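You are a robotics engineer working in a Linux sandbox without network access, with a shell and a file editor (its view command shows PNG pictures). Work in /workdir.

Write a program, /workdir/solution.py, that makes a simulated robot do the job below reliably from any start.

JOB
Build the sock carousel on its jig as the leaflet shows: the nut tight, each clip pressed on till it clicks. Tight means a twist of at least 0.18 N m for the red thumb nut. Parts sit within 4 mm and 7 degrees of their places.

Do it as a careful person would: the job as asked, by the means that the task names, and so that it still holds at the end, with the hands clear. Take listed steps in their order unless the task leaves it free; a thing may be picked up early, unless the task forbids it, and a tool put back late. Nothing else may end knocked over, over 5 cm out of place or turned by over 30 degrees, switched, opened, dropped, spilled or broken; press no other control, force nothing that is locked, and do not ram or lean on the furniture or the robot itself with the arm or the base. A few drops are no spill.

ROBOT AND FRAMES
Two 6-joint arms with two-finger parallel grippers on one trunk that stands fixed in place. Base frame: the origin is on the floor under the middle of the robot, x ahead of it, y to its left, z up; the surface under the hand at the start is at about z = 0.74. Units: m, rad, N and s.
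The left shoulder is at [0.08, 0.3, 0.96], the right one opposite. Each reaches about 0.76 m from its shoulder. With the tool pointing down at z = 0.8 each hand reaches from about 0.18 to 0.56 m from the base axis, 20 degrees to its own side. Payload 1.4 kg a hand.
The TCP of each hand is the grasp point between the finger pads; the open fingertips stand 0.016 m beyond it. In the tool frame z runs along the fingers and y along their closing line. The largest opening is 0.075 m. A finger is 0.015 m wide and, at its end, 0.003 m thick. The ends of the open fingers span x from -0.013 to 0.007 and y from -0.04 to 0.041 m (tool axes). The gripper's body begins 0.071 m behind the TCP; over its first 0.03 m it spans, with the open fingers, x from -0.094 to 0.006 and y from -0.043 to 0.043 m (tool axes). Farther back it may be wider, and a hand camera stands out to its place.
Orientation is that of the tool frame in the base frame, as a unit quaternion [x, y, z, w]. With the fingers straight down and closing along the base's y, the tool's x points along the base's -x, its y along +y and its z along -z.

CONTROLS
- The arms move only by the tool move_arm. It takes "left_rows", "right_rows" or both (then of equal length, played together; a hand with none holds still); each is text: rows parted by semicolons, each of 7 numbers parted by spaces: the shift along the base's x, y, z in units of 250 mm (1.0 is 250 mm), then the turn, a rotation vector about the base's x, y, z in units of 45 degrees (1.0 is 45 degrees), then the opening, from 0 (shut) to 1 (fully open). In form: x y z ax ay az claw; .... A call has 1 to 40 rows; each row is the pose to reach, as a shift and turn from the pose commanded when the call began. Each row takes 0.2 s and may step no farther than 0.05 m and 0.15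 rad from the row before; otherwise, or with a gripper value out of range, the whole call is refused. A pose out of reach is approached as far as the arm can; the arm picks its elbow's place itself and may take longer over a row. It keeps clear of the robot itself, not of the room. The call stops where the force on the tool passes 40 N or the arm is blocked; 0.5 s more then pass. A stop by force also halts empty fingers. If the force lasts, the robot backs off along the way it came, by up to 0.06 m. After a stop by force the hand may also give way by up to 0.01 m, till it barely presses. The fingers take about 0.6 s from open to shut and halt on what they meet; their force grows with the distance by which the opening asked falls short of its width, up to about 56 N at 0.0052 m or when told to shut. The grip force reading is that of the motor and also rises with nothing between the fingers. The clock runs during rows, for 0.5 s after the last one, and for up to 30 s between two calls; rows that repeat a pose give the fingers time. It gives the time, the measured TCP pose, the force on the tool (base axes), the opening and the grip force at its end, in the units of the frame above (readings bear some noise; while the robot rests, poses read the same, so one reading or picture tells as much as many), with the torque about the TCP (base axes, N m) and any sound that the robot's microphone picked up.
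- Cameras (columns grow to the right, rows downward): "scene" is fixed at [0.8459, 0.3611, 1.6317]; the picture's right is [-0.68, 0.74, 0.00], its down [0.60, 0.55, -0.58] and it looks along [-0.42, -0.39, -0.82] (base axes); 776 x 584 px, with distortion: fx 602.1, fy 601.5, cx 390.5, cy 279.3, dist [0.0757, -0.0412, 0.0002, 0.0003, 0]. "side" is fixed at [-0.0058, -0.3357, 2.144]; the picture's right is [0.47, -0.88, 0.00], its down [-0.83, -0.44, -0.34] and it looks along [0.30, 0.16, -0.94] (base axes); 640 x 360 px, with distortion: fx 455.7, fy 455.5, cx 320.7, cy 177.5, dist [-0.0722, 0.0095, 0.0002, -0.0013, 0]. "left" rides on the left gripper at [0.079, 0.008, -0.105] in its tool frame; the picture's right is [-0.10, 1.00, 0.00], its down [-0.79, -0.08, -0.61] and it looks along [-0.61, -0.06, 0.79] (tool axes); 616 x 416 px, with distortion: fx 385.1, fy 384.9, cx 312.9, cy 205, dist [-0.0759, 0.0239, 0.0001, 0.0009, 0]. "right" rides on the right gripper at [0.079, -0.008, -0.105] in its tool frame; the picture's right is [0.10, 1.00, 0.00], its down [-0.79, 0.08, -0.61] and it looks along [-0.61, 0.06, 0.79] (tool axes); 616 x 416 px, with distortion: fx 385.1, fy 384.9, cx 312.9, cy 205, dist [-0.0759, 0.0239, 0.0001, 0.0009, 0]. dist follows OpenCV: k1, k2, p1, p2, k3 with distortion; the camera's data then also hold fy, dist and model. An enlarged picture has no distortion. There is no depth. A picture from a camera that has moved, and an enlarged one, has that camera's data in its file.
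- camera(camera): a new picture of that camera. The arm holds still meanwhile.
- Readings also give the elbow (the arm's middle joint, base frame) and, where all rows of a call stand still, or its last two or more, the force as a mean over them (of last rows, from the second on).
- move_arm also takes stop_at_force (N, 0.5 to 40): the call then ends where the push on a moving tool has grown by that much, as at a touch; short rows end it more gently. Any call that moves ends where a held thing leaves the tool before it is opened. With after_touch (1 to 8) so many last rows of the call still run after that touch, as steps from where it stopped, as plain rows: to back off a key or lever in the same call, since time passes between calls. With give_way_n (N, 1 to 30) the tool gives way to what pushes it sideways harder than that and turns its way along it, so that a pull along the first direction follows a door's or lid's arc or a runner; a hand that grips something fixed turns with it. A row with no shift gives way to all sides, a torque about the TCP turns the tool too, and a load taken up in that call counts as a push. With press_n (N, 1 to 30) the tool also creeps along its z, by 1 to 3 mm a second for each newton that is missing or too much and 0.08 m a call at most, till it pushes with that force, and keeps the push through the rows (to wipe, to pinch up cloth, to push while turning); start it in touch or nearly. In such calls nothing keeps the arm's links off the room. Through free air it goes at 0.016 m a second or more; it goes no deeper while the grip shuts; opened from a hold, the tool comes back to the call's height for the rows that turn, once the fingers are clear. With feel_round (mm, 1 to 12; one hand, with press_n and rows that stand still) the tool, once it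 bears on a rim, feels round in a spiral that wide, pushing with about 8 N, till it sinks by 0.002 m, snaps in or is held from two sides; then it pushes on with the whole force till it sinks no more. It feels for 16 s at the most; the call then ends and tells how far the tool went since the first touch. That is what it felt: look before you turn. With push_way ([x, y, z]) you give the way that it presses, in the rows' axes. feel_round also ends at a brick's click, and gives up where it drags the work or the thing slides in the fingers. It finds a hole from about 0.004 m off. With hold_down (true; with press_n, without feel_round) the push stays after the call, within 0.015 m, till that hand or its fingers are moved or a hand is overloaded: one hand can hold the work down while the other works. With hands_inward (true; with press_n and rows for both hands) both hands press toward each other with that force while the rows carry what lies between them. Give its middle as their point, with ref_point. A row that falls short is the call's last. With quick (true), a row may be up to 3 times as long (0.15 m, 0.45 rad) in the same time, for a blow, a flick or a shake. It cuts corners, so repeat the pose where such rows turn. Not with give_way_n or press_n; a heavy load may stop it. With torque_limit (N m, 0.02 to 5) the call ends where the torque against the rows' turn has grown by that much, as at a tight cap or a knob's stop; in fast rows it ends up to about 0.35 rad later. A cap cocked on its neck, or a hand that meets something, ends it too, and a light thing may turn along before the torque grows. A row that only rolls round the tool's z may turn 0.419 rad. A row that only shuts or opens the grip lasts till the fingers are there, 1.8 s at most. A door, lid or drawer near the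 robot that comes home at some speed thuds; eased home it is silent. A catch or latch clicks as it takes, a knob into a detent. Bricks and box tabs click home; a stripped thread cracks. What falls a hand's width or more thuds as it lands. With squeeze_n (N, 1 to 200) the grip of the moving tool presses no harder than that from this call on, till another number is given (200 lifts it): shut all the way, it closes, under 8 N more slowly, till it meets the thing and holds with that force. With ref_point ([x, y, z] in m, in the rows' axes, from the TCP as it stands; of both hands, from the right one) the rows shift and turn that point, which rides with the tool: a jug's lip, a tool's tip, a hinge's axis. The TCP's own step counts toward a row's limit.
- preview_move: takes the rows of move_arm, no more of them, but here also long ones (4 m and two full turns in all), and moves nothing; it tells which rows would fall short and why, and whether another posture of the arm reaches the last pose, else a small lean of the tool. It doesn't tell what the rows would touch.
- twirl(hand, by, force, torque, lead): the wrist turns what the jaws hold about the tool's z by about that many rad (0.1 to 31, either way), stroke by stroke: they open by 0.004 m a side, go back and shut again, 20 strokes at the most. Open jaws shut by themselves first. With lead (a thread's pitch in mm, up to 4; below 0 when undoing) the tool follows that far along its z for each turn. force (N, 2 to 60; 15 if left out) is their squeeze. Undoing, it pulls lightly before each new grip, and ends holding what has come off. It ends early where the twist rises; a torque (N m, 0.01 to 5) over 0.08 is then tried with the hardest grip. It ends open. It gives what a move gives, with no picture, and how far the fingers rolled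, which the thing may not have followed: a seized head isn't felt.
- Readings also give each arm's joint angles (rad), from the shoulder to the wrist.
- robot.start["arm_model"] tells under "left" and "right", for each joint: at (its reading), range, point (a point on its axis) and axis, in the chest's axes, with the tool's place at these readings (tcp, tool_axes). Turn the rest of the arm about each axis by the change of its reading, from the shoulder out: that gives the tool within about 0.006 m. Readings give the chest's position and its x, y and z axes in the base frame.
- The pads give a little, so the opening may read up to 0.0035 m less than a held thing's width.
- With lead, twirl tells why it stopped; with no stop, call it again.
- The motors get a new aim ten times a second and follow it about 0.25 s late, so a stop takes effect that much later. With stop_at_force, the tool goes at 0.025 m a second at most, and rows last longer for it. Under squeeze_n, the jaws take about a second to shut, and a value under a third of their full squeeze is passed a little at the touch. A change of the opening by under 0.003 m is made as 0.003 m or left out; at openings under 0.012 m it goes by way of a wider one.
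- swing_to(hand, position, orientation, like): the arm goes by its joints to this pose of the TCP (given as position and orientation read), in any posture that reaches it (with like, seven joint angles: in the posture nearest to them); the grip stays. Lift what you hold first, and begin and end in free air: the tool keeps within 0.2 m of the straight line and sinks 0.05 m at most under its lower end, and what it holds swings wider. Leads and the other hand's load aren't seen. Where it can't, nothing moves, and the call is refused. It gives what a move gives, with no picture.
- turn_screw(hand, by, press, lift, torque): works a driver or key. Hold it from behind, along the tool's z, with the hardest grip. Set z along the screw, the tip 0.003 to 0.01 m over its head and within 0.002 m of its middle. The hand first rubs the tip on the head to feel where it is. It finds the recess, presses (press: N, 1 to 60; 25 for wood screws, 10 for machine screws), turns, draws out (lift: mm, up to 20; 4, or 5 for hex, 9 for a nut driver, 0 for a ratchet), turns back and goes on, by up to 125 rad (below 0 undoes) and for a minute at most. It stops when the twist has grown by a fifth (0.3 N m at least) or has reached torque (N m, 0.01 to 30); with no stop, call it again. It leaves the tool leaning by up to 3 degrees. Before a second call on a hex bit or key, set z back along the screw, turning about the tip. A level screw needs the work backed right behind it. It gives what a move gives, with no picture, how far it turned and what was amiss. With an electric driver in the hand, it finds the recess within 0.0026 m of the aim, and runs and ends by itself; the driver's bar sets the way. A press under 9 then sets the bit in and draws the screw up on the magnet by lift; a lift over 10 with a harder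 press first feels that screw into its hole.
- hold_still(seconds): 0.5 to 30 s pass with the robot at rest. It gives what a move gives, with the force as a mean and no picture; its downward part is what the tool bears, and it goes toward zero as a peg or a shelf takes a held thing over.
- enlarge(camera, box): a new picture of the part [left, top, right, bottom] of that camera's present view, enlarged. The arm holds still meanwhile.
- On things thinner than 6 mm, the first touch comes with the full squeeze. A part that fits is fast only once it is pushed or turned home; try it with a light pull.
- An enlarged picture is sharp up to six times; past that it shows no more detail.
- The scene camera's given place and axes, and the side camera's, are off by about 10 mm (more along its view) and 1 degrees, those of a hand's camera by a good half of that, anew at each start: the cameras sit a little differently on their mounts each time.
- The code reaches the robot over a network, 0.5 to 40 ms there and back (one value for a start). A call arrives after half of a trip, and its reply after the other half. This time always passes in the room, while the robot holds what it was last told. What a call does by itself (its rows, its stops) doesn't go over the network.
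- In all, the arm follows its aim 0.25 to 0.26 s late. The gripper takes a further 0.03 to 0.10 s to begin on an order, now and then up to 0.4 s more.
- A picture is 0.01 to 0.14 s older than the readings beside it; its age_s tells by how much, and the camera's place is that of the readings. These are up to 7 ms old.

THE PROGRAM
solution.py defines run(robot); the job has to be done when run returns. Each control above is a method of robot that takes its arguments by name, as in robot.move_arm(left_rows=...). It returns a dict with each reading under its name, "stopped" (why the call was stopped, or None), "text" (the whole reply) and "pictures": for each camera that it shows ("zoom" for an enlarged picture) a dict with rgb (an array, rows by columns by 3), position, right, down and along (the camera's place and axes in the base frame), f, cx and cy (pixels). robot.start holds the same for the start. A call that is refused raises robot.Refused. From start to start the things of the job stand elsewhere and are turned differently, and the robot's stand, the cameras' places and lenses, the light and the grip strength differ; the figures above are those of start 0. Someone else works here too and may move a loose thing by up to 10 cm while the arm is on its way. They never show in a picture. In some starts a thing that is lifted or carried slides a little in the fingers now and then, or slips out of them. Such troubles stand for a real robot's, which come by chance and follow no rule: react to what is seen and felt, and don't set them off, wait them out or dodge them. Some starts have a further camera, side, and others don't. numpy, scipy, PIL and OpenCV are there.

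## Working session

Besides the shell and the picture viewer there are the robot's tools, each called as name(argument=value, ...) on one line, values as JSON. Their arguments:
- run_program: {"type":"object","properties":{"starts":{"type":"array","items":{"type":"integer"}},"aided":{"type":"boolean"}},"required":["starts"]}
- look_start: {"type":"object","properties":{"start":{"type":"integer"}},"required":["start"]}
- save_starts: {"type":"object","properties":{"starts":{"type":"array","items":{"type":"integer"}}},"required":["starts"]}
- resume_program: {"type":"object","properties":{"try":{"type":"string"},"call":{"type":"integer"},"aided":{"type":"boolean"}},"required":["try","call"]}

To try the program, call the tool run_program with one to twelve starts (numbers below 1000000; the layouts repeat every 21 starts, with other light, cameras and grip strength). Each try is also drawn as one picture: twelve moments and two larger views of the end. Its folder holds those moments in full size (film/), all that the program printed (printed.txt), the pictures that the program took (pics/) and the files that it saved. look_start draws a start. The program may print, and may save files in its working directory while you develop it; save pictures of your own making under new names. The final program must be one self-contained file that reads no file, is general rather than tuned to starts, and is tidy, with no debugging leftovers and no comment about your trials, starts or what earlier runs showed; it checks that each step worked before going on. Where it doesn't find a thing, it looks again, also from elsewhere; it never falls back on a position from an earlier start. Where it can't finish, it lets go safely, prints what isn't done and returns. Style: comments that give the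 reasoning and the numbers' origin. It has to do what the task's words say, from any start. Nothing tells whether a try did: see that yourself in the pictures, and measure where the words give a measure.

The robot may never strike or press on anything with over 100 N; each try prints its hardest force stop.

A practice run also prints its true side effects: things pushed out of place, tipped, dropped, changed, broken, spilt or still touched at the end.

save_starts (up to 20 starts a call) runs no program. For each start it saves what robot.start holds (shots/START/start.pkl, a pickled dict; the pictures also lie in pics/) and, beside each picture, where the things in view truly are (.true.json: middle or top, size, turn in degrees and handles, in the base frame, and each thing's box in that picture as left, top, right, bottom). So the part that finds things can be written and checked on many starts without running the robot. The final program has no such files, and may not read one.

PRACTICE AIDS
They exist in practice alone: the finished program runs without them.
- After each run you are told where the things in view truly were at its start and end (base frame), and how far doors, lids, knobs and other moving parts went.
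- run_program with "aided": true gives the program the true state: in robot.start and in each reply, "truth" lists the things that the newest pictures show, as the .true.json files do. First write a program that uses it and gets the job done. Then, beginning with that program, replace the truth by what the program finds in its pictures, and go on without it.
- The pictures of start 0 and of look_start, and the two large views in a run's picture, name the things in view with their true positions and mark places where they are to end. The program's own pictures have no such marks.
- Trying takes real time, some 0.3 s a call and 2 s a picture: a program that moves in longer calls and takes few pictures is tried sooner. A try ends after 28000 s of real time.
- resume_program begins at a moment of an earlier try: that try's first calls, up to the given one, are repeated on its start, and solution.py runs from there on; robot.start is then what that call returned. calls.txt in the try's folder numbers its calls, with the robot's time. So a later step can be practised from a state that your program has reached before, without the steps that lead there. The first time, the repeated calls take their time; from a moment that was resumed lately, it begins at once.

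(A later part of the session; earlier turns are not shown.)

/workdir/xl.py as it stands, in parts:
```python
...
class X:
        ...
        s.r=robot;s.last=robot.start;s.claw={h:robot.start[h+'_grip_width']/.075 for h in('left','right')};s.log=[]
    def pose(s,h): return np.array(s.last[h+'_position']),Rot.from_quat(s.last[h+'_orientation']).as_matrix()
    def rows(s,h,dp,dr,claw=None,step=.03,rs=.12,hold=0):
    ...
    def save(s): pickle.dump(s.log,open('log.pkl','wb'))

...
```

View /workdir/v/a.png

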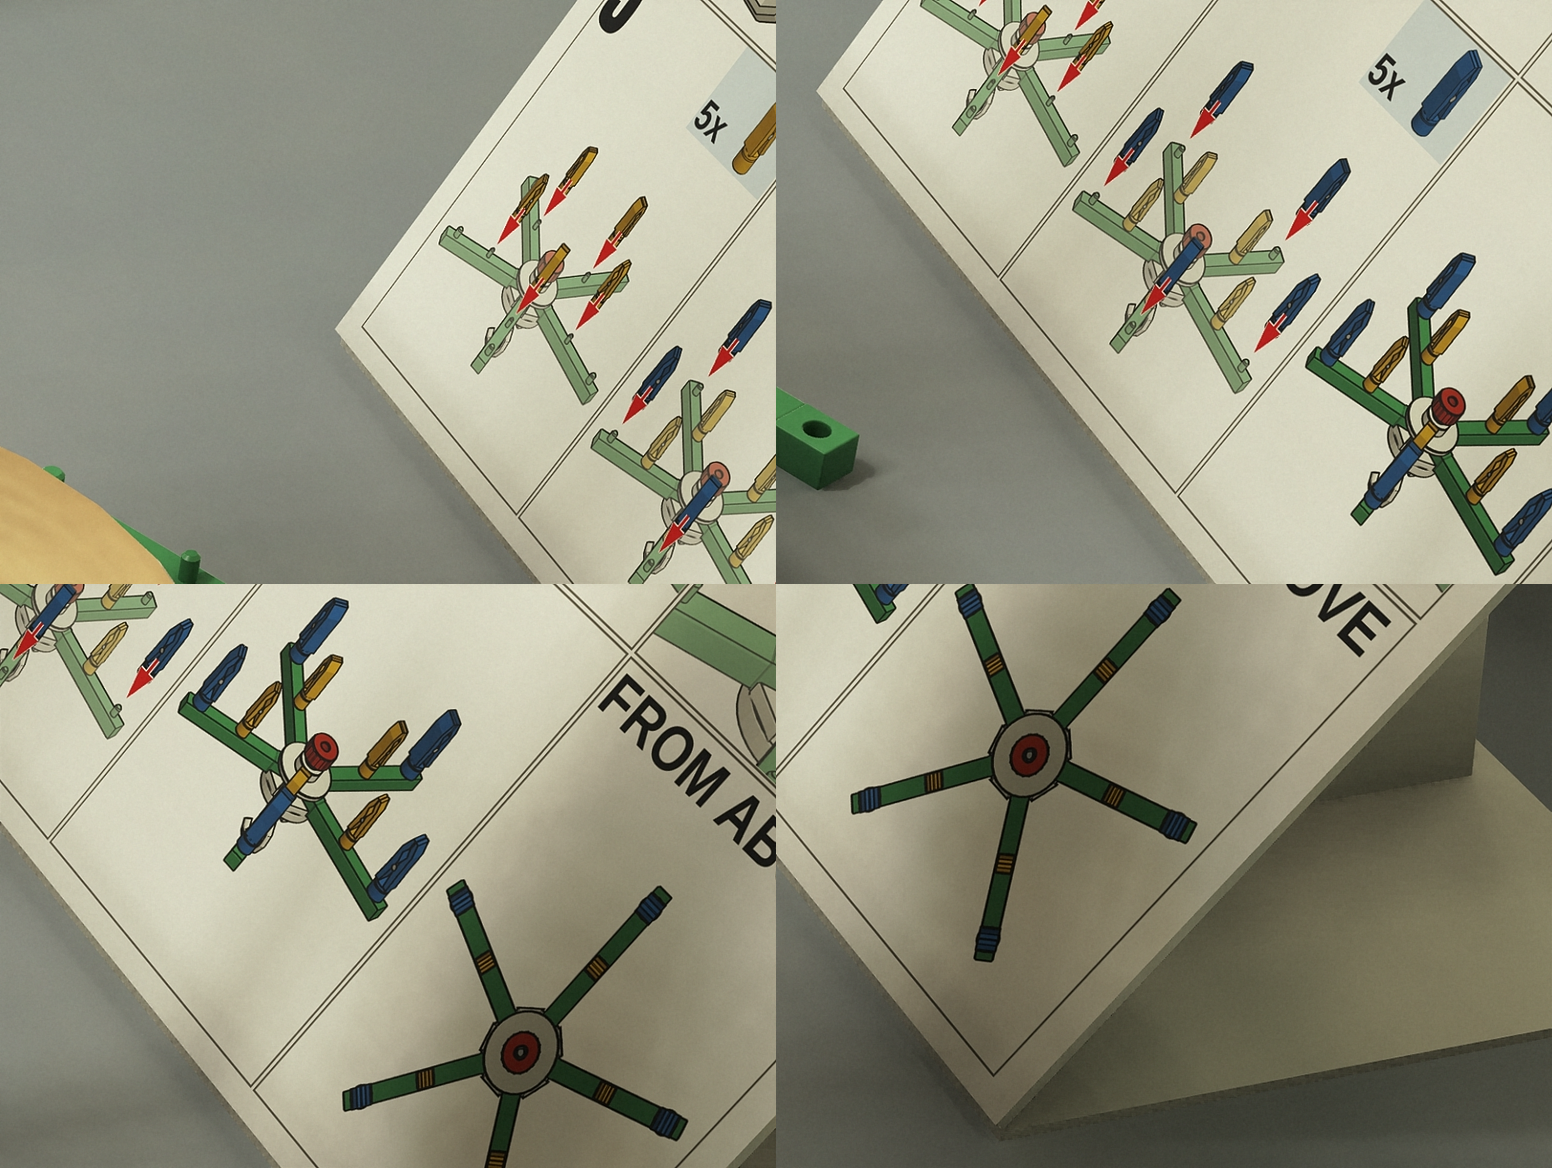

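View /workdir/v/b.png

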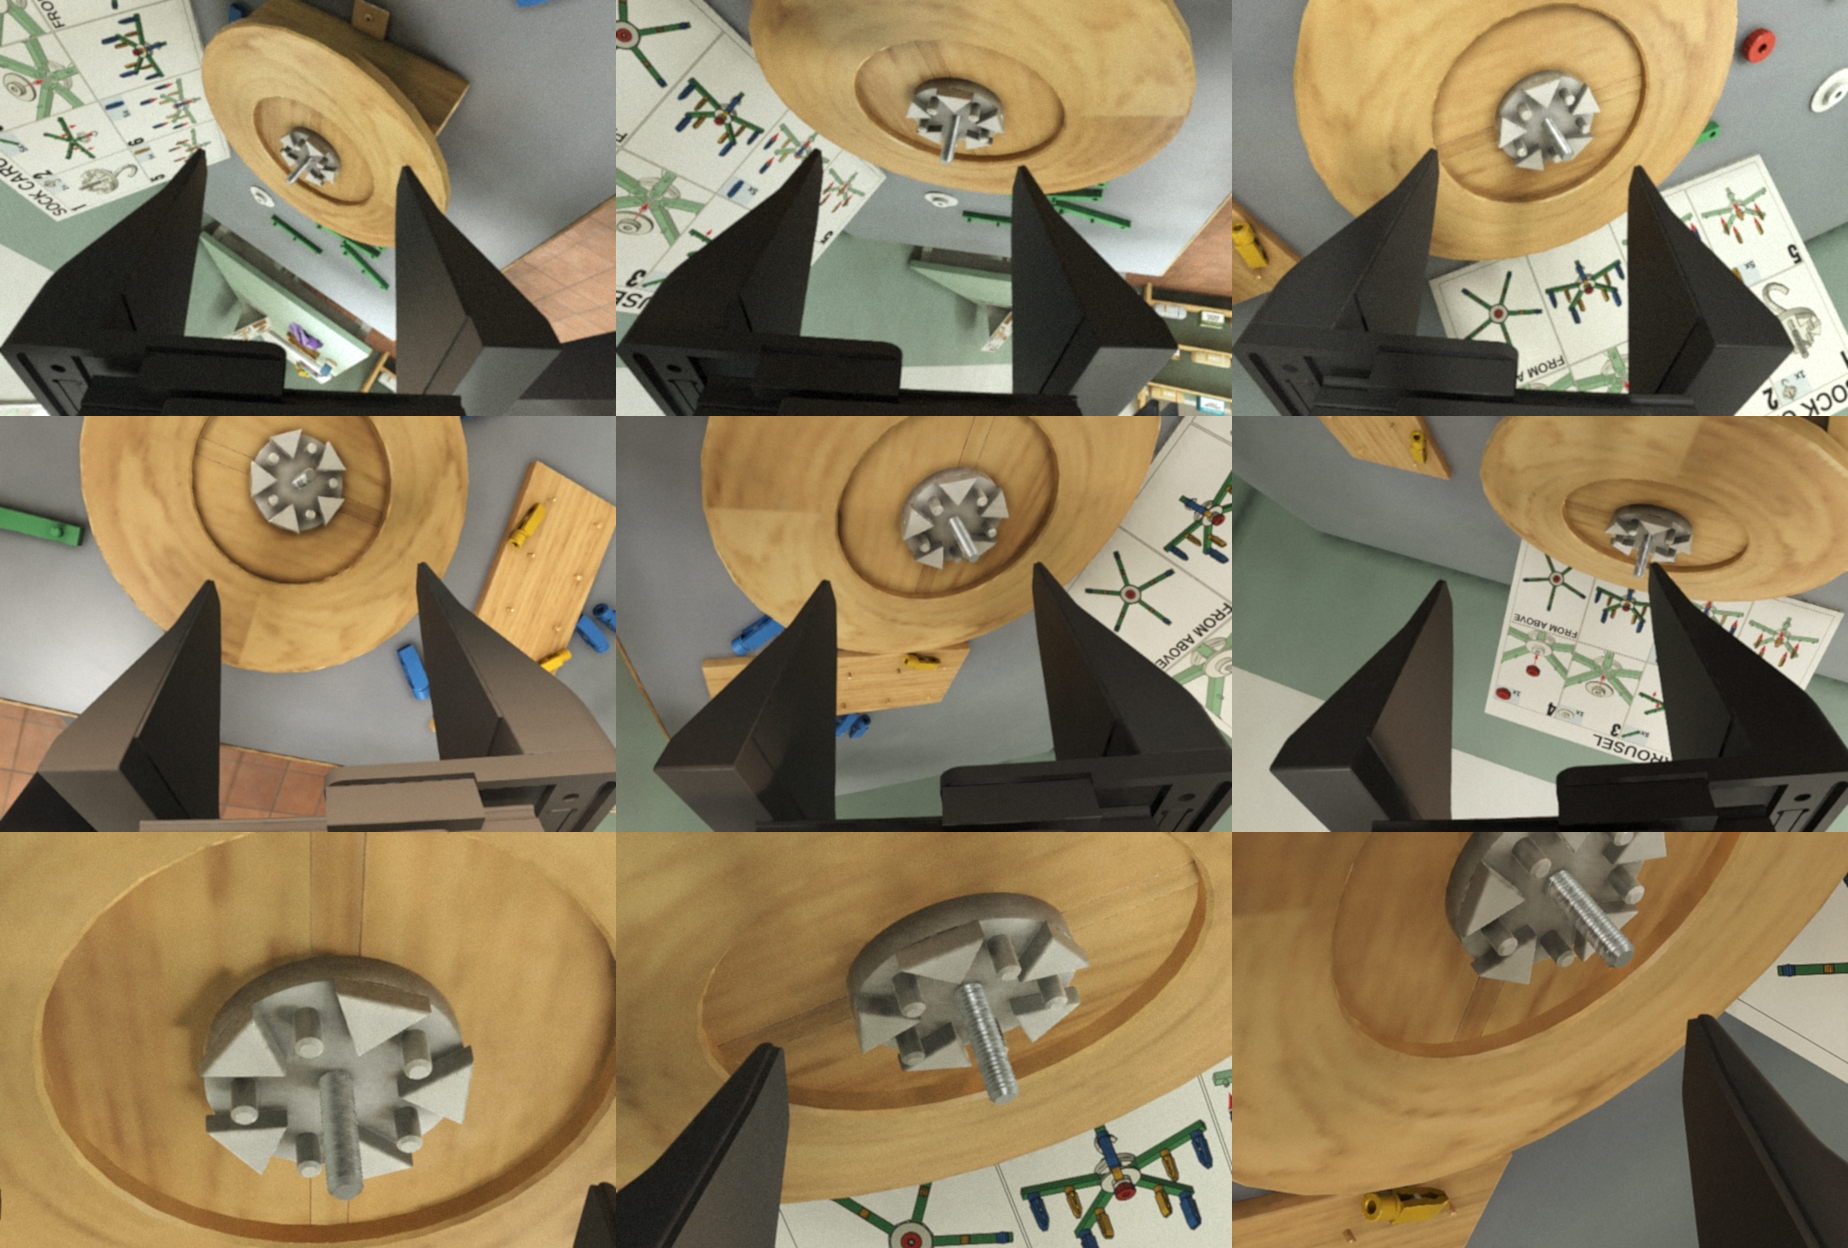

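```bash
cd /workdir; mkdir -p src
cat > src/10_base.py <<'EOF'
import cv2
import numpy as np
from scipy.spatial import ConvexHull
from scipy.spatial.transform import Rotation

MM = 0.001
DEG = np.pi / 180
X, Y, Z = np.eye(3)


# ---------------------------------------------------------------- poses (4 x 4 matrices)

def rot(vector):
    return cv2.Rodrigues(np.asarray(vector, float))[0]


def rotvec(matrix):
    return Rotation.from_matrix(matrix[:3, :3]).as_rotvec()


def pose(position=(0, 0, 0), rotation=None):
    t = np.eye(4)
    t[:3, 3] = position
    if rotation is not None:
        t[:3, :3] = rotation
    return t


def shift(x=0.0, y=0.0, z=0.0):
    return pose((x, y, z))


def turn(axis, angle):
    return pose(rotation=rot(np.asarray(axis) * angle))


def inv(t):
    return pose(-t[:3, :3].T @ t[:3, 3], t[:3, :3].T)


def apply(t, points):
    return np.asarray(points) @ t[:3, :3].T + t[:3, 3]


def twist(v):
    """The pose made of a shift v[:3] and a rotation vector v[3:]."""
    return pose(v[:3], rot(v[3:]))


def untwist(t):
    return np.r_[t[:3, 3], rotvec(t)]


def nudge(t, v):
    """t shifted by v[:3] and turned about its own origin by v[3:], both in the outer axes."""
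    return pose(t[:3, 3] + v[:3], rot(v[3:]) @ t[:3, :3])


def gap(a, b):
    """The nudge that takes pose a to pose b."""
    return np.r_[b[:3, 3] - a[:3, 3], rotvec(b[:3, :3] @ a[:3, :3].T)]


def unit(v):
    return v / max(np.linalg.norm(v), 1e-12)


def norm(v):
    return float(np.linalg.norm(v))


def wrap(angle, period=2 * np.pi):
    return (angle + period / 2) % period - period / 2


def heading(v):
    return np.arctan2(v[1], v[0])


def angle_between(a, b):
    return np.arccos(np.clip(unit(a) @ unit(b), -1, 1))
EOF
cat > src/20_shape.py <<'EOF'


# ---------------------------------------------------------------- shapes

class Shape:
    """A rigid thing made of convex pieces, with the edges that a picture of it shows.

    A piece is a cloud of corners. A mark is a closed line drawn on a face (the mouth of a
    hole), given with that face's normal."""

    def __init__(self, pieces, marks=()):
        self.corners, self.planes = [], []
        edges, normals, sharp = [], [], []
        count = 0
        for piece in pieces:
            hull = ConvexHull(piece)
            self.planes.append(np.unique(hull.equations.round(7), axis=0))
            for i, face in enumerate(hull.simplices):
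                for k, j in enumerate(hull.neighbors[i]):
                    bend = hull.equations[i, :3] @ hull.equations[j, :3]
                    if j > i and bend < 0.99999:
                        edges.append(np.delete(face, k) + count)
                        normals.append(hull.equations[[i, j], :3])
                        sharp.append(bend < np.cos(35 * DEG))
            self.corners.append(piece)
            count += len(piece)
        self.pieces = list(self.corners)
        for line, normal in marks:
            for i in range(len(line)):
                edges.append([count + i, count + (i + 1) % len(line)])
                normals.append([normal, normal])
                sharp.append(True)
            self.corners.append(line)
            count += len(line)
        self.corners = np.vstack(self.corners)
        self.edges, self.normals, self.sharp = np.array(edges), np.array(normals), np.array(sharp)

    def hides(self, eye, points, margin=0.0):
        """Which points lie behind or within the shape as seen from eye (all in its frame)."""
        hidden = np.zeros(len(points), bool)
        rays = points - eye
        for planes in self.planes:
            out = planes[:, :3] @ eye + planes[:, 3] - margin
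            rate = rays @ planes[:, :3].T
            cut = -out / np.where(np.abs(rate) < 1e-12, 1e-12, rate)
            enter = np.where(rate < 0, cut, 0).max(axis=1)
            leave = np.where(rate >= 0, cut, 1).min(axis=1)
            hidden |= enter < np.minimum(leave, 1)
        return hidden


def circle(radius, z, x=0.0, y=0.0, n=20):
    a = np.arange(n) * 2 * np.pi / n
    return np.c_[x + radius * np.cos(a), y + radius * np.sin(a), np.full(n, z)] * MM


def post(radius, z0, z1, x=0.0, y=0.0, n=20, chamfer=0.0):
    rings = [circle(radius, z0, x, y, n), circle(radius, z1 - chamfer, x, y, n)]
    return np.vstack(rings + ([circle(radius - chamfer, z1, x, y, n)] if chamfer else []))


def prism(outline, z0, z1):
    return np.array([(x, y, z) for z in (z0, z1) for x, y in outline], float) * MM


def block(x0, x1, y0, y1, z0, z1):
    return prism([(x0, y0), (x1, y0), (x1, y1), (x0, y1)], z0, z1)
EOF
cat > src/30_view.py <<'EOF'


# ---------------------------------------------------------------- pictures and edge fitting

class View:
    """A picture without distortion. The camera's frame has x right, y down, z along the view."""

    def __init__(self, picture):
        self.rgb = np.ascontiguousarray(picture["rgb"])
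        self.f, self.centre = picture["f"], np.array([picture["cx"], picture["cy"]])
        if "dist" in picture:
            k = np.array([[self.f, 0, self.centre[0]], [0, picture["fy"], self.centre[1]], [0, 0, 1]])
            even = k.copy()
            even[1, 1] = self.f
            maps = cv2.initUndistortRectifyMap(k, np.array(picture["dist"], float), None, even,
                                               self.rgb.shape[1::-1], cv2.CV_32FC1)
            self.rgb = cv2.remap(self.rgb, *maps, cv2.INTER_CUBIC, borderMode=cv2.BORDER_REPLICATE)
        axes = np.array([picture["right"], picture["down"], picture["along"]]).T
        self.given = pose(picture["position"], Rotation.from_matrix(axes).as_matrix())
        self.pose = self.given
        self.size = np.array(self.rgb.shape[1::-1])
        # On a log scale an edge is as strong in shadow as in light. Colour counts more than
        # brightness, since shadows have edges in brightness alone.
        r, g, b = np.log(cv2.GaussianBlur(self.rgb.astype(np.float32), (0, 0), 0.8) + 12).transpose(2, 0, 1)
        self.tones = np.dstack([(r + g + b) / 3, 1.2 * (r - g), 0.9 * (r + g) / 2 - 0.9 * b])

    def pixels(self, points):
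        """Pixels of points given in the camera's frame."""
        return points[..., :2] / np.maximum(points[..., 2:], 1e-3) * self.f + self.centre

    def project(self, points):
        return self.pixels(apply(inv(self.pose), points))

    def inside(self, uv, margin=0):
        return np.all((uv >= margin) & (uv <= self.size - 1 - margin), axis=-1)

    def rays(self, uv):
        xy = (np.asarray(uv, float) - self.centre) / self.f
        return np.concatenate([xy, np.ones_like(xy[..., :1])], axis=-1) @ self.pose[:3, :3].T

    def on_level(self, uv, z):
        rays = self.rays(uv)
        return self.pose[:3, 3] + rays * (z - self.pose[2, 3]) / rays[..., 2:]


def sample(image, uv):
    uv = np.asarray(uv, np.float32)
    flat = uv.reshape(len(uv), -1, 2)
    out = cv2.remap(image, flat[..., 0], flat[..., 1], cv2.INTER_LINEAR, borderMode=cv2.BORDER_REPLICATE)
    return out.reshape(uv.shape[:-1] + image.shape[2:])


class Edges:
    """Points on the visible edges of a shape, and the steps in the picture that lie near them.

    seen is the shape's pose in the camera's frame; blockers are (shape, pose in that frame,
    margin) of things that may stand in the way."""

    def __init__(self, view, shape, seen, blockers=(), spacing=5.0):
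        self.view = view
        eye = inv(seen)[:3, 3]
        a, b = shape.corners[shape.edges].transpose(1, 0, 2)
        facing = np.einsum("ekj,ej->ek", shape.normals, eye - a) > 0
        outline = facing[:, 0] != facing[:, 1]
        shown = np.flatnonzero(outline | (shape.sharp & facing.any(axis=1)))
        ua, ub = view.pixels(apply(seen, a[shown])), view.pixels(apply(seen, b[shown]))
        ends = np.cumsum(np.minimum(np.linalg.norm(ub - ua, axis=1), 2000.0))
        at = np.arange(spacing / 2, ends[-1], spacing)
        k = np.searchsorted(ends, at)
        starts = np.r_[0, ends[:-1]]
        share = (at - starts[k]) / (ends[k] - starts[k])
        edge = shown[k]
        points = a[edge] + share[:, None] * (b - a)[edge]
        along = (ub - ua)[k] / np.linalg.norm((ub - ua)[k], axis=1, keepdims=True)
        keep = view.inside(view.pixels(apply(seen, points)), 4)
        keep[keep] = ~shape.hides(eye, points[keep], -0.08 * MM)
        for other, where, margin in blockers:
            back = inv(where)
            keep[keep] = ~other.hides(back[:3, 3], apply(back @ seen, points[keep]), margin)
        self.edge, self.share, self.points = edge[keep], share[keep], points[keep]
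        self.outline = outline[self.edge]
        self.along = along[keep]
        self.across = self.along[:, ::-1] * [-1, 1]
        self.uv = view.pixels(apply(seen, self.points))

    def __len__(self):
        return len(self.points)

    def search(self, reach, image=None):
        """Finds the three strongest steps within reach pixels across each point's edge."""
        image = self.view.tones if image is None else image
        steps = np.arange(-reach - 2, reach + 3)
        uv = (self.uv[:, None, None] + steps[:, None, None] * self.across[:, None, None]
              + np.array([-1.5, 0, 1.5])[:, None] * self.along[:, None, None])
        strip = sample(image, uv).mean(axis=2)
        slope = np.linalg.norm(strip[:, 2:] - strip[:, :-2], axis=2)
        before, here, after = slope[:, :-2], slope[:, 1:-1], slope[:, 2:]
        peaks = np.where((here >= before) & (here > after), here, 0)
        best = np.argsort(-peaks, axis=1)[:, :3]
        before, here, after, peaks = (np.take_along_axis(v, best, 1) for v in (before, here, after, peaks))
        fine = np.clip(0.5 * (after - before) / np.maximum(2 * here - before - after, 1e-9), -0.5, 0.5)
        self.found = (self.uv * self.across).sum(axis=1)[:, None] + best - reach + fine
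        # Grain makes steps of up to about 0.03; one of 0.15 is a sure edge.
        self.strength = np.clip((peaks - 0.03) / 0.12, 0, 1)
        return self

    def offsets(self, seen):
        return (self.view.pixels(apply(seen, self.points)) * self.across).sum(axis=1)

    def match(self, seen, width):
        """Each point's distance to its likeliest step, and the weight that it deserves."""
        miss = self.found - self.offsets(seen)[:, None]
        weight = self.strength / (1 + (miss / width) ** 2) ** 2
        best = weight.argmax(axis=1)[:, None]
        return np.take_along_axis(miss, best, 1)[:, 0], np.take_along_axis(weight, best, 1)[:, 0]

    def best_shift(self, reach):
        """The shift in the picture, up to reach pixels, that lays most points on steps."""
        coarse = max(1, int(reach / 20))
        image = cv2.GaussianBlur(self.view.tones, (0, 0), 0.8 * coarse)
        dx, dy = (cv2.Sobel(image, -1, *d) * coarse / 4 for d in ((1, 0), (0, 1)))
        steps = np.arange(-reach, reach + 1, coarse)
        shifts = np.stack(np.meshgrid(steps, steps), -1).reshape(-1, 2)
        pick = slice(None, None, max(1, len(self) // 250))
        uv = self.uv[pick, None] + shifts
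        nx, ny = self.across[pick].T[:, :, None, None]
        gx, gy = sample(dx, uv), sample(dy, uv)
        fit = np.linalg.norm(gx * nx + gy * ny, axis=2) - 0.7 * np.linalg.norm(gx * ny - gy * nx, axis=2)
        score = (np.clip(fit, -0.05, 0.2) * self.view.inside(uv)).mean(axis=0)
        return shifts[score.argmax()], score.max() / 0.2


def fit_edges(targets, spread, schedule=(12, 6, 3), start=None):
    """Finds the parameters that lay shapes on the edges of pictures.

    A target is (view, shape, place, blockers), where place(v) is the shape's pose in the
    camera's frame for parameters v. spread is the standard deviation of each parameter before
    the pictures were seen, or their covariance. schedule lists the search widths in pixels.
    Returns v, its covariance and, for each target, the share of edge points that were matched."""
    spread = np.asarray(spread, float)
    prior = np.linalg.inv(spread) if spread.ndim == 2 else np.diag(spread ** -2)
    v = np.zeros(len(prior)) if start is None else np.array(start, float)
    steps = np.eye(len(v)) * 1e-5
    info, scores = prior, [0.0] * len(targets)
    for reach in schedule:
        sets = []
        for k, (view, shape, place, blockers) in enumerate(targets):
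            seen = place(v)
            edges = Edges(view, shape, seen, blockers(v) if callable(blockers) else blockers)
            scores[k] = 0.0
            if len(edges) >= 8:
                here = edges.offsets(seen)
                rates = np.array([edges.offsets(place(v + s)) - here for s in steps]).T * 1e5
                sets.append((k, edges.search(reach), place, rates))
        for width in np.maximum(reach * np.array([0.7, 0.5, 0.35, 0.25]), 0.9):
            info, pull = prior.copy(), -prior @ v
            for k, edges, place, rates in sets:
                miss, weight = edges.match(place(v), width)
                scores[k] = float(weight.mean())
                # Neighbouring points share their errors: they count as good to 1.5 widths each.
                weight = weight / (1.5 * width) ** 2
                info += rates.T @ (rates * weight[:, None])
                pull += rates.T @ (miss * weight)
            v = v + np.linalg.solve(info, pull)
    return v, np.linalg.inv(info), scores
EOF
cat > build.py <<'EOF'
import glob,sys
src=''.join(open(f).read() for f in sorted(glob.glob('/workdir/src/[0-9]*.py')))
open('/workdir/core.py','w').write(src)
EOF
cat > dev.py <<'EOF'
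from core import *
import pickle
from PIL import Image
np.set_printoptions(precision=3,suppress=True,linewidth=170)
def draw(view,items,scale=1,box=None):
    im=cv2.resize(view.rgb,None,fx=scale,fy=scale,interpolation=cv2.INTER_CUBIC)
    for it in items:
        shape,seen=it[:2];bl=it[2] if len(it)>2 else ();col=it[3] if len(it)>3 else (255,0,255)
        e=Edges(view,shape,seen,bl,spacing=4/scale)
        for u in (e.uv+.5)*scale-.5: cv2.circle(im,(int(round(u[0]*16)),int(round(u[1]*16))),10,col,-1,cv2.LINE_AA,4)
    if box is not None: im=im[int(box[1]*scale):int(box[3]*scale),int(box[0]*scale):int(box[2]*scale)]
    return im
def grid(ims,out,cols=3,w=None,labels=None):
    if w: ims=[cv2.resize(i,(w,int(i.shape[0]*w/i.shape[1])),interpolation=cv2.INTER_AREA if w<i.shape[1] else cv2.INTER_CUBIC) for i in ims]
    H=max(i.shape[0] for i in ims);W=max(i.shape[1] for i in ims);rows=-(-len(ims)//cols)
    M=np.zeros((rows*H,cols*W,3),np.uint8)
    for k,i in enumerate(ims):
        y,x=k//cols*H,k%cols*W;M[y:y+i.shape[0],x:x+i.shape[1]]=i
        cv2.putText(M,str(labels[k] if labels else k),(x+4,y+16),0,.5,(255,255,0),1,cv2.LINE_AA)
    Image.fromarray(M).save(out)
def loadpic(path):
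    import json
    d=json.load(open(path+'.json'));d['rgb']=np.array(Image.open(path+'.png').convert('RGB'));return d
def tcp(r,h): return pose(r[h+'_position'],Rotation.from_quat(r[h+'_orientation']).as_matrix())
EOF
python3 build.py; python3 - <<'EOF'
from dev import *
import json
print(open('runs/002_start0/pics/006_zoom.json').read())
v=View(loadpic('runs/002_start0/pics/006_zoom'))
W=[[(224,187),(344,131),(333,220)],[(460,142),(555,211),(435,234)],[(575,303),(515,391),(453,319)],[(409,449),(273,441),(356,365)],[(190,362),(170,267),(283,305)]]
P=v.on_level(np.array(W).reshape(-1,2),.83).reshape(5,3,3);c=P.mean((0,1));print(c)
print(np.linalg.norm(P-c,axis=2)*1e3,np.degrees(np.arctan2((P-c)[...,1],(P-c)[...,0])))
Q=v.on_level([(392,164),(505,249),(431,368),(271,355),(247,227)],.83);q=Q.mean(0);print(q,np.linalg.norm(Q-q,axis=1)*1e3,np.degrees(np.arctan2((Q-q)[:,1],(Q-q)[:,0])))
for z in np.arange(.81,.865,.005): print(round(z,3),v.project(np.array([c[0],c[1],z])))
print('mm/px',norm(c-v.pose[:3,3])/v.f*1e3)
j=View(loadpic('runs/002_start0/pics/005_zoom'))
for pts in([(104,275),(673,260),(400,43),(400,497)],[(243,262),(540,255),(392,137),(392,377)]):
    Q=j.on_level(pts,.822);print(Q-c,np.linalg.norm((Q-c)[:,:2],axis=1))
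L=pickle.load(open('runs/004_start0/log.pkl','rb'))
for h in('left','right'):
    m=np.array([untwist(inv(tcp(l['read'],h))@View(l['pic']).given) for l in L if l['tag']=='cal' and l['cam']==h]);print(m.mean(0)*1e3,m.std(0)*1e3)
EOF
```

```text
{"position": [0.8459, 0.3611, 1.6317], "right": [-0.6764, 0.7365, 0.0], "down": [0.6022, 0.5531, -0.5757], "along": [-0.424, -0.3894, -0.8176], "f": 6387.7, "cx": 1007.5, "cy": 470.3, "age_s": 0.073}
[ 0.472 -0.118  0.83 ]
[[31.57  31.741 14.953]
 [31.45  31.88  14.075]
 [32.106 30.747 14.419]
 [31.931 32.47  15.126]
 [30.988 32.154 14.101]] [[ -86.404 -126.159 -110.061]
 [-160.657  160.77  -179.166]
 [ 127.122   91.927  107.284]
 [  56.171   17.972   36.562]
 [ -19.606  -54.576  -33.334]]
[ 0.47 -0.12  0.83] [21.567 21.575 21.482 21.603 21.684] [-143.772  144.627   72.313    0.952  -71.546]
0.81 [381.957 362.655]
0.815 [379.433 344.068]
0.82 [376.888 325.33 ]
0.825 [374.322 306.44 ]
0.83 [371.736 287.396]
0.835 [369.128 268.195]
0.84 [366.499 248.836]
0.845 [363.848 229.316]
0.85 [361.174 209.635]
0.855 [358.479 189.79 ]
0.86 [355.761 169.778]
mm/px 0.15749213048522584
[[ 0.096 -0.088 -0.008]
 [-0.086  0.097 -0.008]
 [-0.094 -0.09  -0.008]
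 [ 0.087  0.095 -0.008]] [0.13  0.13  0.13  0.128]
[[ 0.048 -0.047 -0.008]
 [-0.046  0.051 -0.008]
 [-0.049 -0.05  -0.008]
 [ 0.046  0.049 -0.008]] [0.067 0.069 0.07  0.067]
[  78.689    7.855 -104.977 -495.482 -547.05  1602.182] [0.424 0.837 0.225 1.533 1.32  0.929]
[  79.547   -8.038 -104.777 -534.27  -483.466 1416.522] [0.487 0.374 0.236 1.591 1.298 0.84 ]
```

```bash
cd /workdir; cat > ba1.py <<'EOF'
from dev import *
import time
G=dict(pin_r=21.5,pin_rad=3.,pin_h=10.,pin_c=.7,apex=14.5,wx=30.,wy=10.2,wh=7.,plate=30.,plate_t=8.,stud=4.,stud_h=37.,stud_c=.8,rin=68.,rout=130.,ring_t=12.,ring_z=0.,floor=8.)
def jig_parts(g):
    P=[post(g['plate'],-g['plate_t'],0,n=40),post(g['stud'],0,g['stud_h'],chamfer=g['stud_c'])]
    for k in range(5):
        P.append(apply(turn(Z,k*72*DEG),post(g['pin_rad'],0,g['pin_h'],g['pin_r'],chamfer=g['pin_c'],n=16)))
        P.append(apply(turn(Z,(k*72+36)*DEG),prism([(g['apex'],0),(g['wx'],g['wy']),(g['wx'],-g['wy'])],0,g['wh'])))
    return P
def hubshape(g): return Shape(jig_parts(g))
def ringshape(g): return Shape([post(g['rout'],g['ring_z']-g['ring_t'],g['ring_z'],n=96)],[(circle(g['rin'],g['ring_z'],n=64),Z)])
def fingers(w):
    P=[]
    for s in(1,-1):
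        pts=[(7,0,16),(-5,0,16),(7,3,16),(-5,3,16),(7,0,-60),(7,25,-60),(-94,0,-71),(-94,25,-71),(7,0,-71),(7,25,-71)]
        P.append(np.array([(x,s*(y+w/2),z) for x,y,z in pts])*MM)
    P.append(block(-94,10,-60,60,-100,-62))
    return Shape(P)
F75=fingers(75)
if __name__=='__main__':
  HUB,RING=hubshape(G),ringshape(G);out={}
  for st,J in((0,pose((.472,-.118,.822),rot(Z*.5*DEG))),(8,pose((.4202,-.128,.822)))):
    L=pickle.load(open(f'runs/004_start{st}/log.pkl','rb'));ims=[];res=[]
    v=View([l for l in L if l['tag']=='jig'][0]['pic']);best=None
    for yaw in range(0,72,6):
        J1=J@turn(Z,yaw*DEG);e=Edges(v,HUB,inv(v.pose)@J1);d,sc=e.best_shift(40)
        if best is None or sc>best[0]: best=sc,J1,d
    sc,J,d=best;J[:3,3]=v.on_level(v.project(J[:3,3])+d,.822)
    pl=lambda x:inv(v.pose)@nudge(J,x)
    x,_,s=fit_edges([(v,HUB,pl,()),(v,RING,pl,())],[.01,.01,.02,.02,.02,.1],(20,10,5,3));J=nudge(J,x);print(st,untwist(J),s)
    for i,l in enumerate(L):
        if l['tag']=='leaf': continue
        t=time.time();v=View(l['pic']);h=l['cam']
        bl=[(F75,inv(v.pose)@tcp(l['read'],h),.002)] if h!='scene' else []
        if l['tag']=='hub': S=res[-1][1]
        else:
            S=inv(v.pose)@J
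            if h!='scene':
                e=Edges(v,HUB,S,bl,2.5);d,sc=e.best_shift(50);a=unit(S[:3,3]);b=unit(np.r_[(v.pixels(S[:3,3])+d-v.centre)/v.f,1]);S=pose(rotation=rot(np.cross(a,b)))@S
        pl=lambda x:nudge(S,x)
        x,C,s=fit_edges([(v,HUB,pl,bl),(v,RING,pl,bl+[])],[.004,.004,.01,.06,.06,.06],(14,10,6,4,3))
        S=nudge(S,x);res.append((i,S,s))
        if len(ims)<6 and i%7==3: ims.append(draw(v,[(HUB,S,bl),(RING,S,bl)]))
    print(np.round([r[2] for r in res],2).T,time.time()-t)
    out[st]=(J,res);grid(ims,f'v/a{st}.png',3,616)
  pickle.dump(out,open('ba1.pkl','wb'))
EOF
python3 ba1.py
```

```text
0 [ 0.471 -0.119  0.822 -0.004 -0.012  0.02 ] [0.3093268163883883, 0.3375192724180388]
[[0.31 0.4  0.22 0.13 0.28 0.41 0.16 0.09 0.17 0.38 0.39 0.25 0.36 0.45 0.32 0.23 0.36 0.39 0.41 0.23 0.33 0.41 0.37 0.25 0.36 0.37 0.38 0.21 0.4  0.38 0.31 0.28 0.36
  0.34 0.33 0.22 0.36 0.43 0.28 0.38 0.36 0.43 0.29 0.26 0.42 0.4  0.24 0.4  0.4  0.1  0.05 0.15 0.19 0.46 0.27 0.15 0.23 0.15 0.09 0.38 0.34 0.43 0.26 0.19 0.14 0.39
  0.27 0.43 0.37 0.39 0.27 0.4 ]
 [0.34 0.51 0.3  0.43 0.36 0.53 0.2  0.18 0.34 0.48 0.4  0.26 0.43 0.46 0.39 0.31 0.45 0.47 0.46 0.27 0.47 0.52 0.53 0.26 0.49 0.55 0.5  0.29 0.49 0.57 0.41 0.32 0.5
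  0.45 0.41 0.54 0.45 0.53 0.23 0.53 0.44 0.6  0.38 0.27 0.5  0.5  0.35 0.44 0.44 0.08 0.01 0.24 0.25 0.51 0.36 0.31 0.31 0.42 0.34 0.55 0.43 0.49 0.34 0.25 0.09 0.62
  0.36 0.47 0.59 0.57 0.31 0.48]] 0.1468961238861084
8 [ 0.416 -0.122  0.827 -0.011 -0.007 -0.008] [0.06530762115026323, 0.05605955311622716]
[[0.06 0.1  0.38 0.29 0.4  0.36 0.34 0.27 0.41 0.42 0.35 0.26 0.4  0.39 0.18 0.13 0.17 0.16 0.37 0.27 0.25 0.37 0.37 0.26 0.41 0.41 0.4  0.23 0.15 0.32 0.42 0.32 0.42
  0.2  0.41 0.26 0.41 0.28 0.31 0.17 0.41 0.44 0.29 0.37 0.3  0.43 0.26 0.2  0.41 0.25 0.27 0.3  0.3  0.46 0.28 0.29 0.18 0.41 0.24 0.22 0.29 0.44 0.26 0.25 0.29 0.24
  0.17 0.13 0.39 0.41 0.31 0.43]
 [0.06 0.12 0.55 0.32 0.45 0.45 0.49 0.27 0.49 0.48 0.52 0.41 0.52 0.46 0.34 0.26 0.3  0.26 0.53 0.44 0.53 0.56 0.48 0.27 0.56 0.37 0.58 0.39 0.08 0.14 0.47 0.28 0.52
  0.09 0.57 0.29 0.56 0.1  0.26 0.26 0.23 0.54 0.41 0.53 0.15 0.56 0.33 0.16 0.46 0.16 0.21 0.13 0.22 0.42 0.38 0.13 0.1  0.58 0.38 0.09 0.19 0.4  0.52 0.14 0.2  0.06
  0.   0.26 0.63 0.47 0.56 0.48]] 0.21311402320861816
```

View /workdir/v/a0.png

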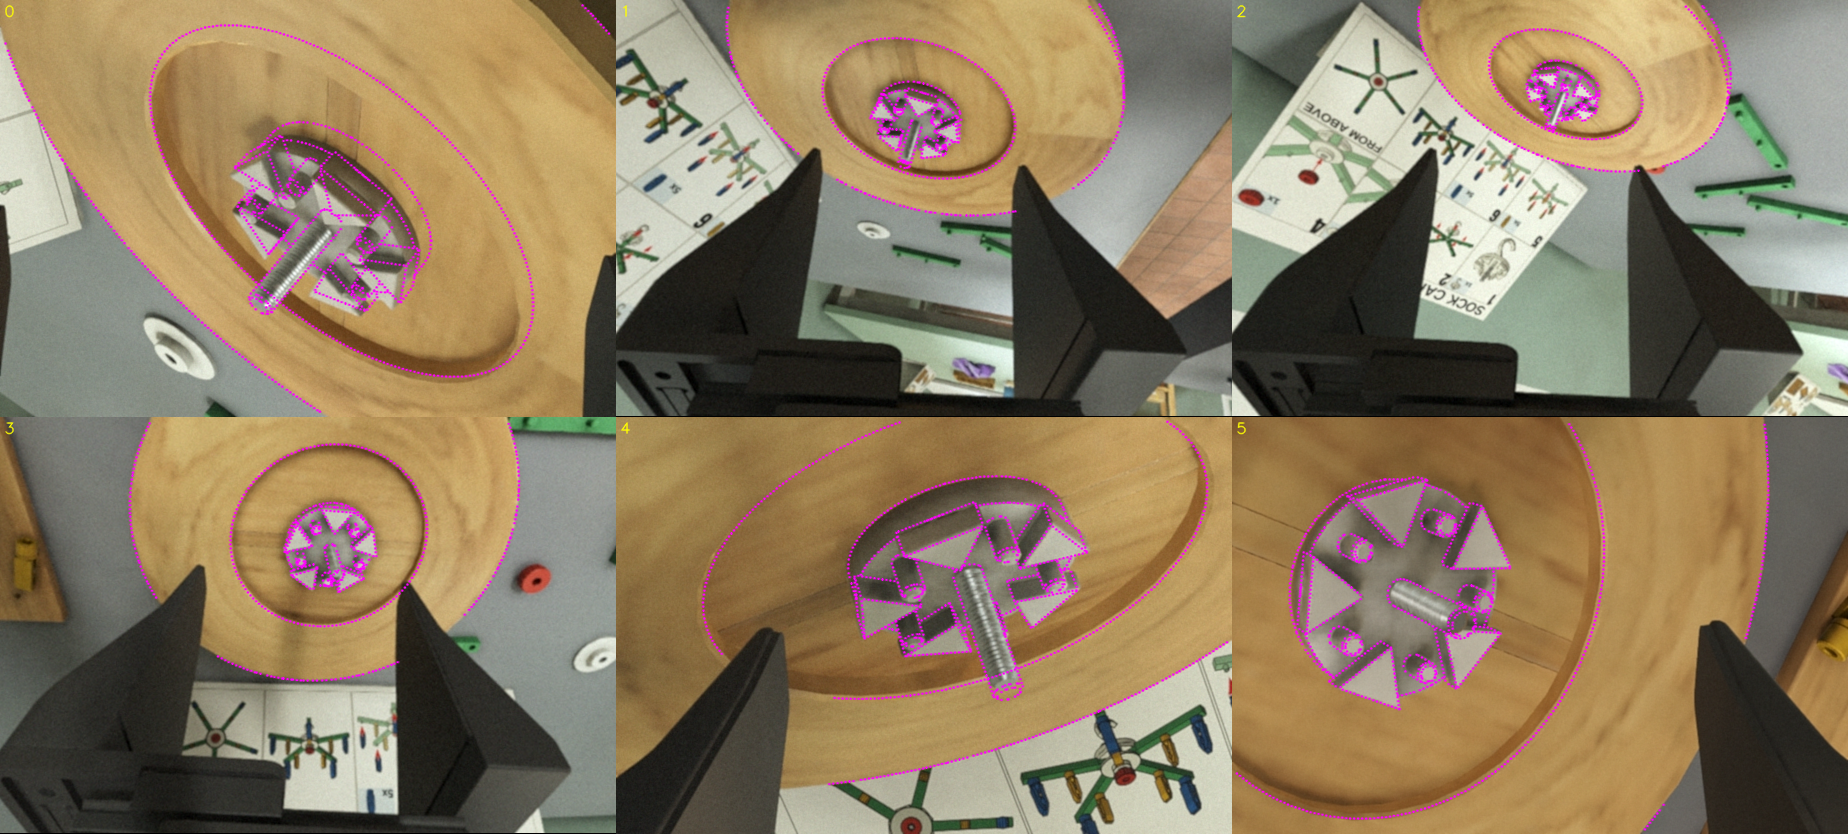

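```bash
cd /workdir; cat >> dev.py <<'EOF'
def ba(items,make,G,free,iters=4,reach=4,prior=(.004,.004,.01,.06,.06,.06),gsig=2.):
    """items: list of dict(views=[(view,Tcam_from_group,blockers)],S=pose); make(g)->list of shapes' (pieces,marks)"""
    G=dict(G)
    for it in range(iters):
        defs=make(G);shapes=[Shape(*d) for d in defs]
        def corners(g): return [np.vstack(list(d[0])+[m[0] for m in d[1]]) for d in make(g)]
        c0=corners(G);dc=[[(b-a)/1e-3 for a,b in zip(c0,corners({**G,k:G[k]+1e-3}))] for k in free]
        H=np.eye(len(free))/gsig**2;b=np.zeros(len(free));back=[];sc=[]
        for item in items:
            S=item['S'];A=[];B=[];r=[];w=[]
            for v,T,bl in item['views']:
                for si,sh in enumerate(shapes):
                    e=Edges(v,sh,T@S,bl,3.)
                    if len(e)<8: continue
                    e.search(reach+1);miss,ww=e.match(T@S,max(.8,reach/3));o=e.offsets(T@S)
                    A.append(np.array([e.offsets(T@nudge(S,s))-o for s in np.eye(6)*1e-6]).T*1e6)
                    p0=e.points;cols=[]
                    for d in dc:
                        dd=d[si][sh.edges[e.edge]];e.points=p0+1e-2*(dd[:,0]*(1-e.share[:,None])+dd[:,1]*e.share[:,None]);cols.append((e.offsets(T@S)-o)*100)
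                    B.append(np.array(cols).T);r.append(miss);w.append(ww)
            A,B,r,w=np.vstack(A),np.vstack(B),np.concatenate(r),np.concatenate(w);item['score']=w.mean();sc.append(w.mean())
            Hi=np.linalg.inv(A.T@(A*w[:,None])+np.diag(np.array(item.get('prior',prior))**-2.));AB=A.T@(B*w[:,None]);ar=A.T@(r*w)
            H+=B.T@(B*w[:,None])-AB.T@Hi@AB;b+=B.T@(r*w)-AB.T@Hi@ar;back.append((Hi,AB,ar))
        d=np.linalg.solve(H,b)
        for k,x in zip(free,d): G[k]+=x
        for item,(Hi,AB,ar) in zip(items,back): item['S']=nudge(item['S'],Hi@(ar-AB@d))
    print('score',np.round(np.mean(sc),3),{k:round(float(v),2) for k,v in G.items()})
    return G
EOF
cat > ba2.py <<'EOF'
from ba1 import *
out=pickle.load(open('ba1.pkl','rb'));items=[]
for st in(0,8):
    L=pickle.load(open(f'runs/004_start{st}/log.pkl','rb'))
    for i,S,s in out[st][1]:
        l=L[i];h=l['cam']
        if (l['tag']=='cal' and s[0]>.36 and s[1]>.45 and i%2==0) or (l['tag']!='cal' and s[0]>.22 and s[1]>.22):
            v=View(l['pic']);bl=[(F75,inv(v.pose)@tcp(l['read'],h),.002)] if h!='scene' else []
            items.append(dict(views=[(v,np.eye(4),bl)],S=S))
print(len(items))
make=lambda g:[(jig_parts(g),[]),([post(g['rout'],g['ring_z']-g['ring_t'],g['ring_z'],n=96)],[(circle(g['rin'],g['ring_z'],n=64),Z)])]
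free=[k for k in G if k not in('rout','floor')]
for reach in(6,5,4,3,3): G=ba(items,make,G,free,3,reach)
pickle.dump(G,open('G.pkl','wb'))
H,R=hubshape(G),ringshape(G)
z=[i for i in items if i['views'][0][0].f>1000]
grid([draw(i['views'][0][0],[(H,i['S']),(R,i['S'])]) for i in z[0:25:6][:4]],'v/a.png',2,800)
EOF
time python3 ba2.py
```

```text
48
score 0.645 {'pin_r': 21.23, 'pin_rad': 2.95, 'pin_h': 9.3, 'pin_c': -0.01, 'apex': 14.15, 'wx': 30.01, 'wy': 10.48, 'wh': 6.03, 'plate': 30.02, 'plate_t': 7.59, 'stud': 3.93, 'stud_h': 35.94, 'stud_c': 0.99, 'rin': 67.06, 'rout': 130.0, 'ring_t': 8.87, 'ring_z': -1.27, 'floor': 8.0}
score 0.675 {'pin_r': 21.21, 'pin_rad': 3.01, 'pin_h': 9.11, 'pin_c': -0.04, 'apex': 14.16, 'wx': 30.08, 'wy': 10.52, 'wh': 5.74, 'plate': 30.16, 'plate_t': 7.64, 'stud': 3.92, 'stud_h': 35.66, 'stud_c': 1.22, 'rin': 66.89, 'rout': 130.0, 'ring_t': 8.45, 'ring_z': -2.01, 'floor': 8.0}
score 0.662 {'pin_r': 21.25, 'pin_rad': 3.03, 'pin_h': 9.11, 'pin_c': -0.03, 'apex': 14.19, 'wx': 30.14, 'wy': 10.54, 'wh': 5.69, 'plate': 30.25, 'plate_t': 7.65, 'stud': 3.93, 'stud_h': 35.69, 'stud_c': 1.36, 'rin': 66.88, 'rout': 130.0, 'ring_t': 8.41, 'ring_z': -2.15, 'floor': 8.0}
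score 0.612 {'pin_r': 21.27, 'pin_rad': 3.05, 'pin_h': 9.12, 'pin_c': -0.02, 'apex': 14.21, 'wx': 30.19, 'wy': 10.56, 'wh': 5.69, 'plate': 30.31, 'plate_t': 7.63, 'stud': 3.95, 'stud_h': 35.74, 'stud_c': 1.46, 'rin': 66.87, 'rout': 130.0, 'ring_t': 8.46, 'ring_z': -2.11, 'floor': 8.0}
score 0.617 {'pin_r': 21.29, 'pin_rad': 3.06, 'pin_h': 9.12, 'pin_c': -0.02, 'apex': 14.21, 'wx': 30.21, 'wy': 10.57, 'wh': 5.68, 'plate': 30.35, 'plate_t': 7.62, 'stud': 3.96, 'stud_h': 35.8, 'stud_c': 1.59, 'rin': 66.86, 'rout': 130.0, 'ring_t': 8.52, 'ring_z': -2.04, 'floor': 8.0}
real	0m13.092s
user	0m12.774s
sys	0m0.317s
```

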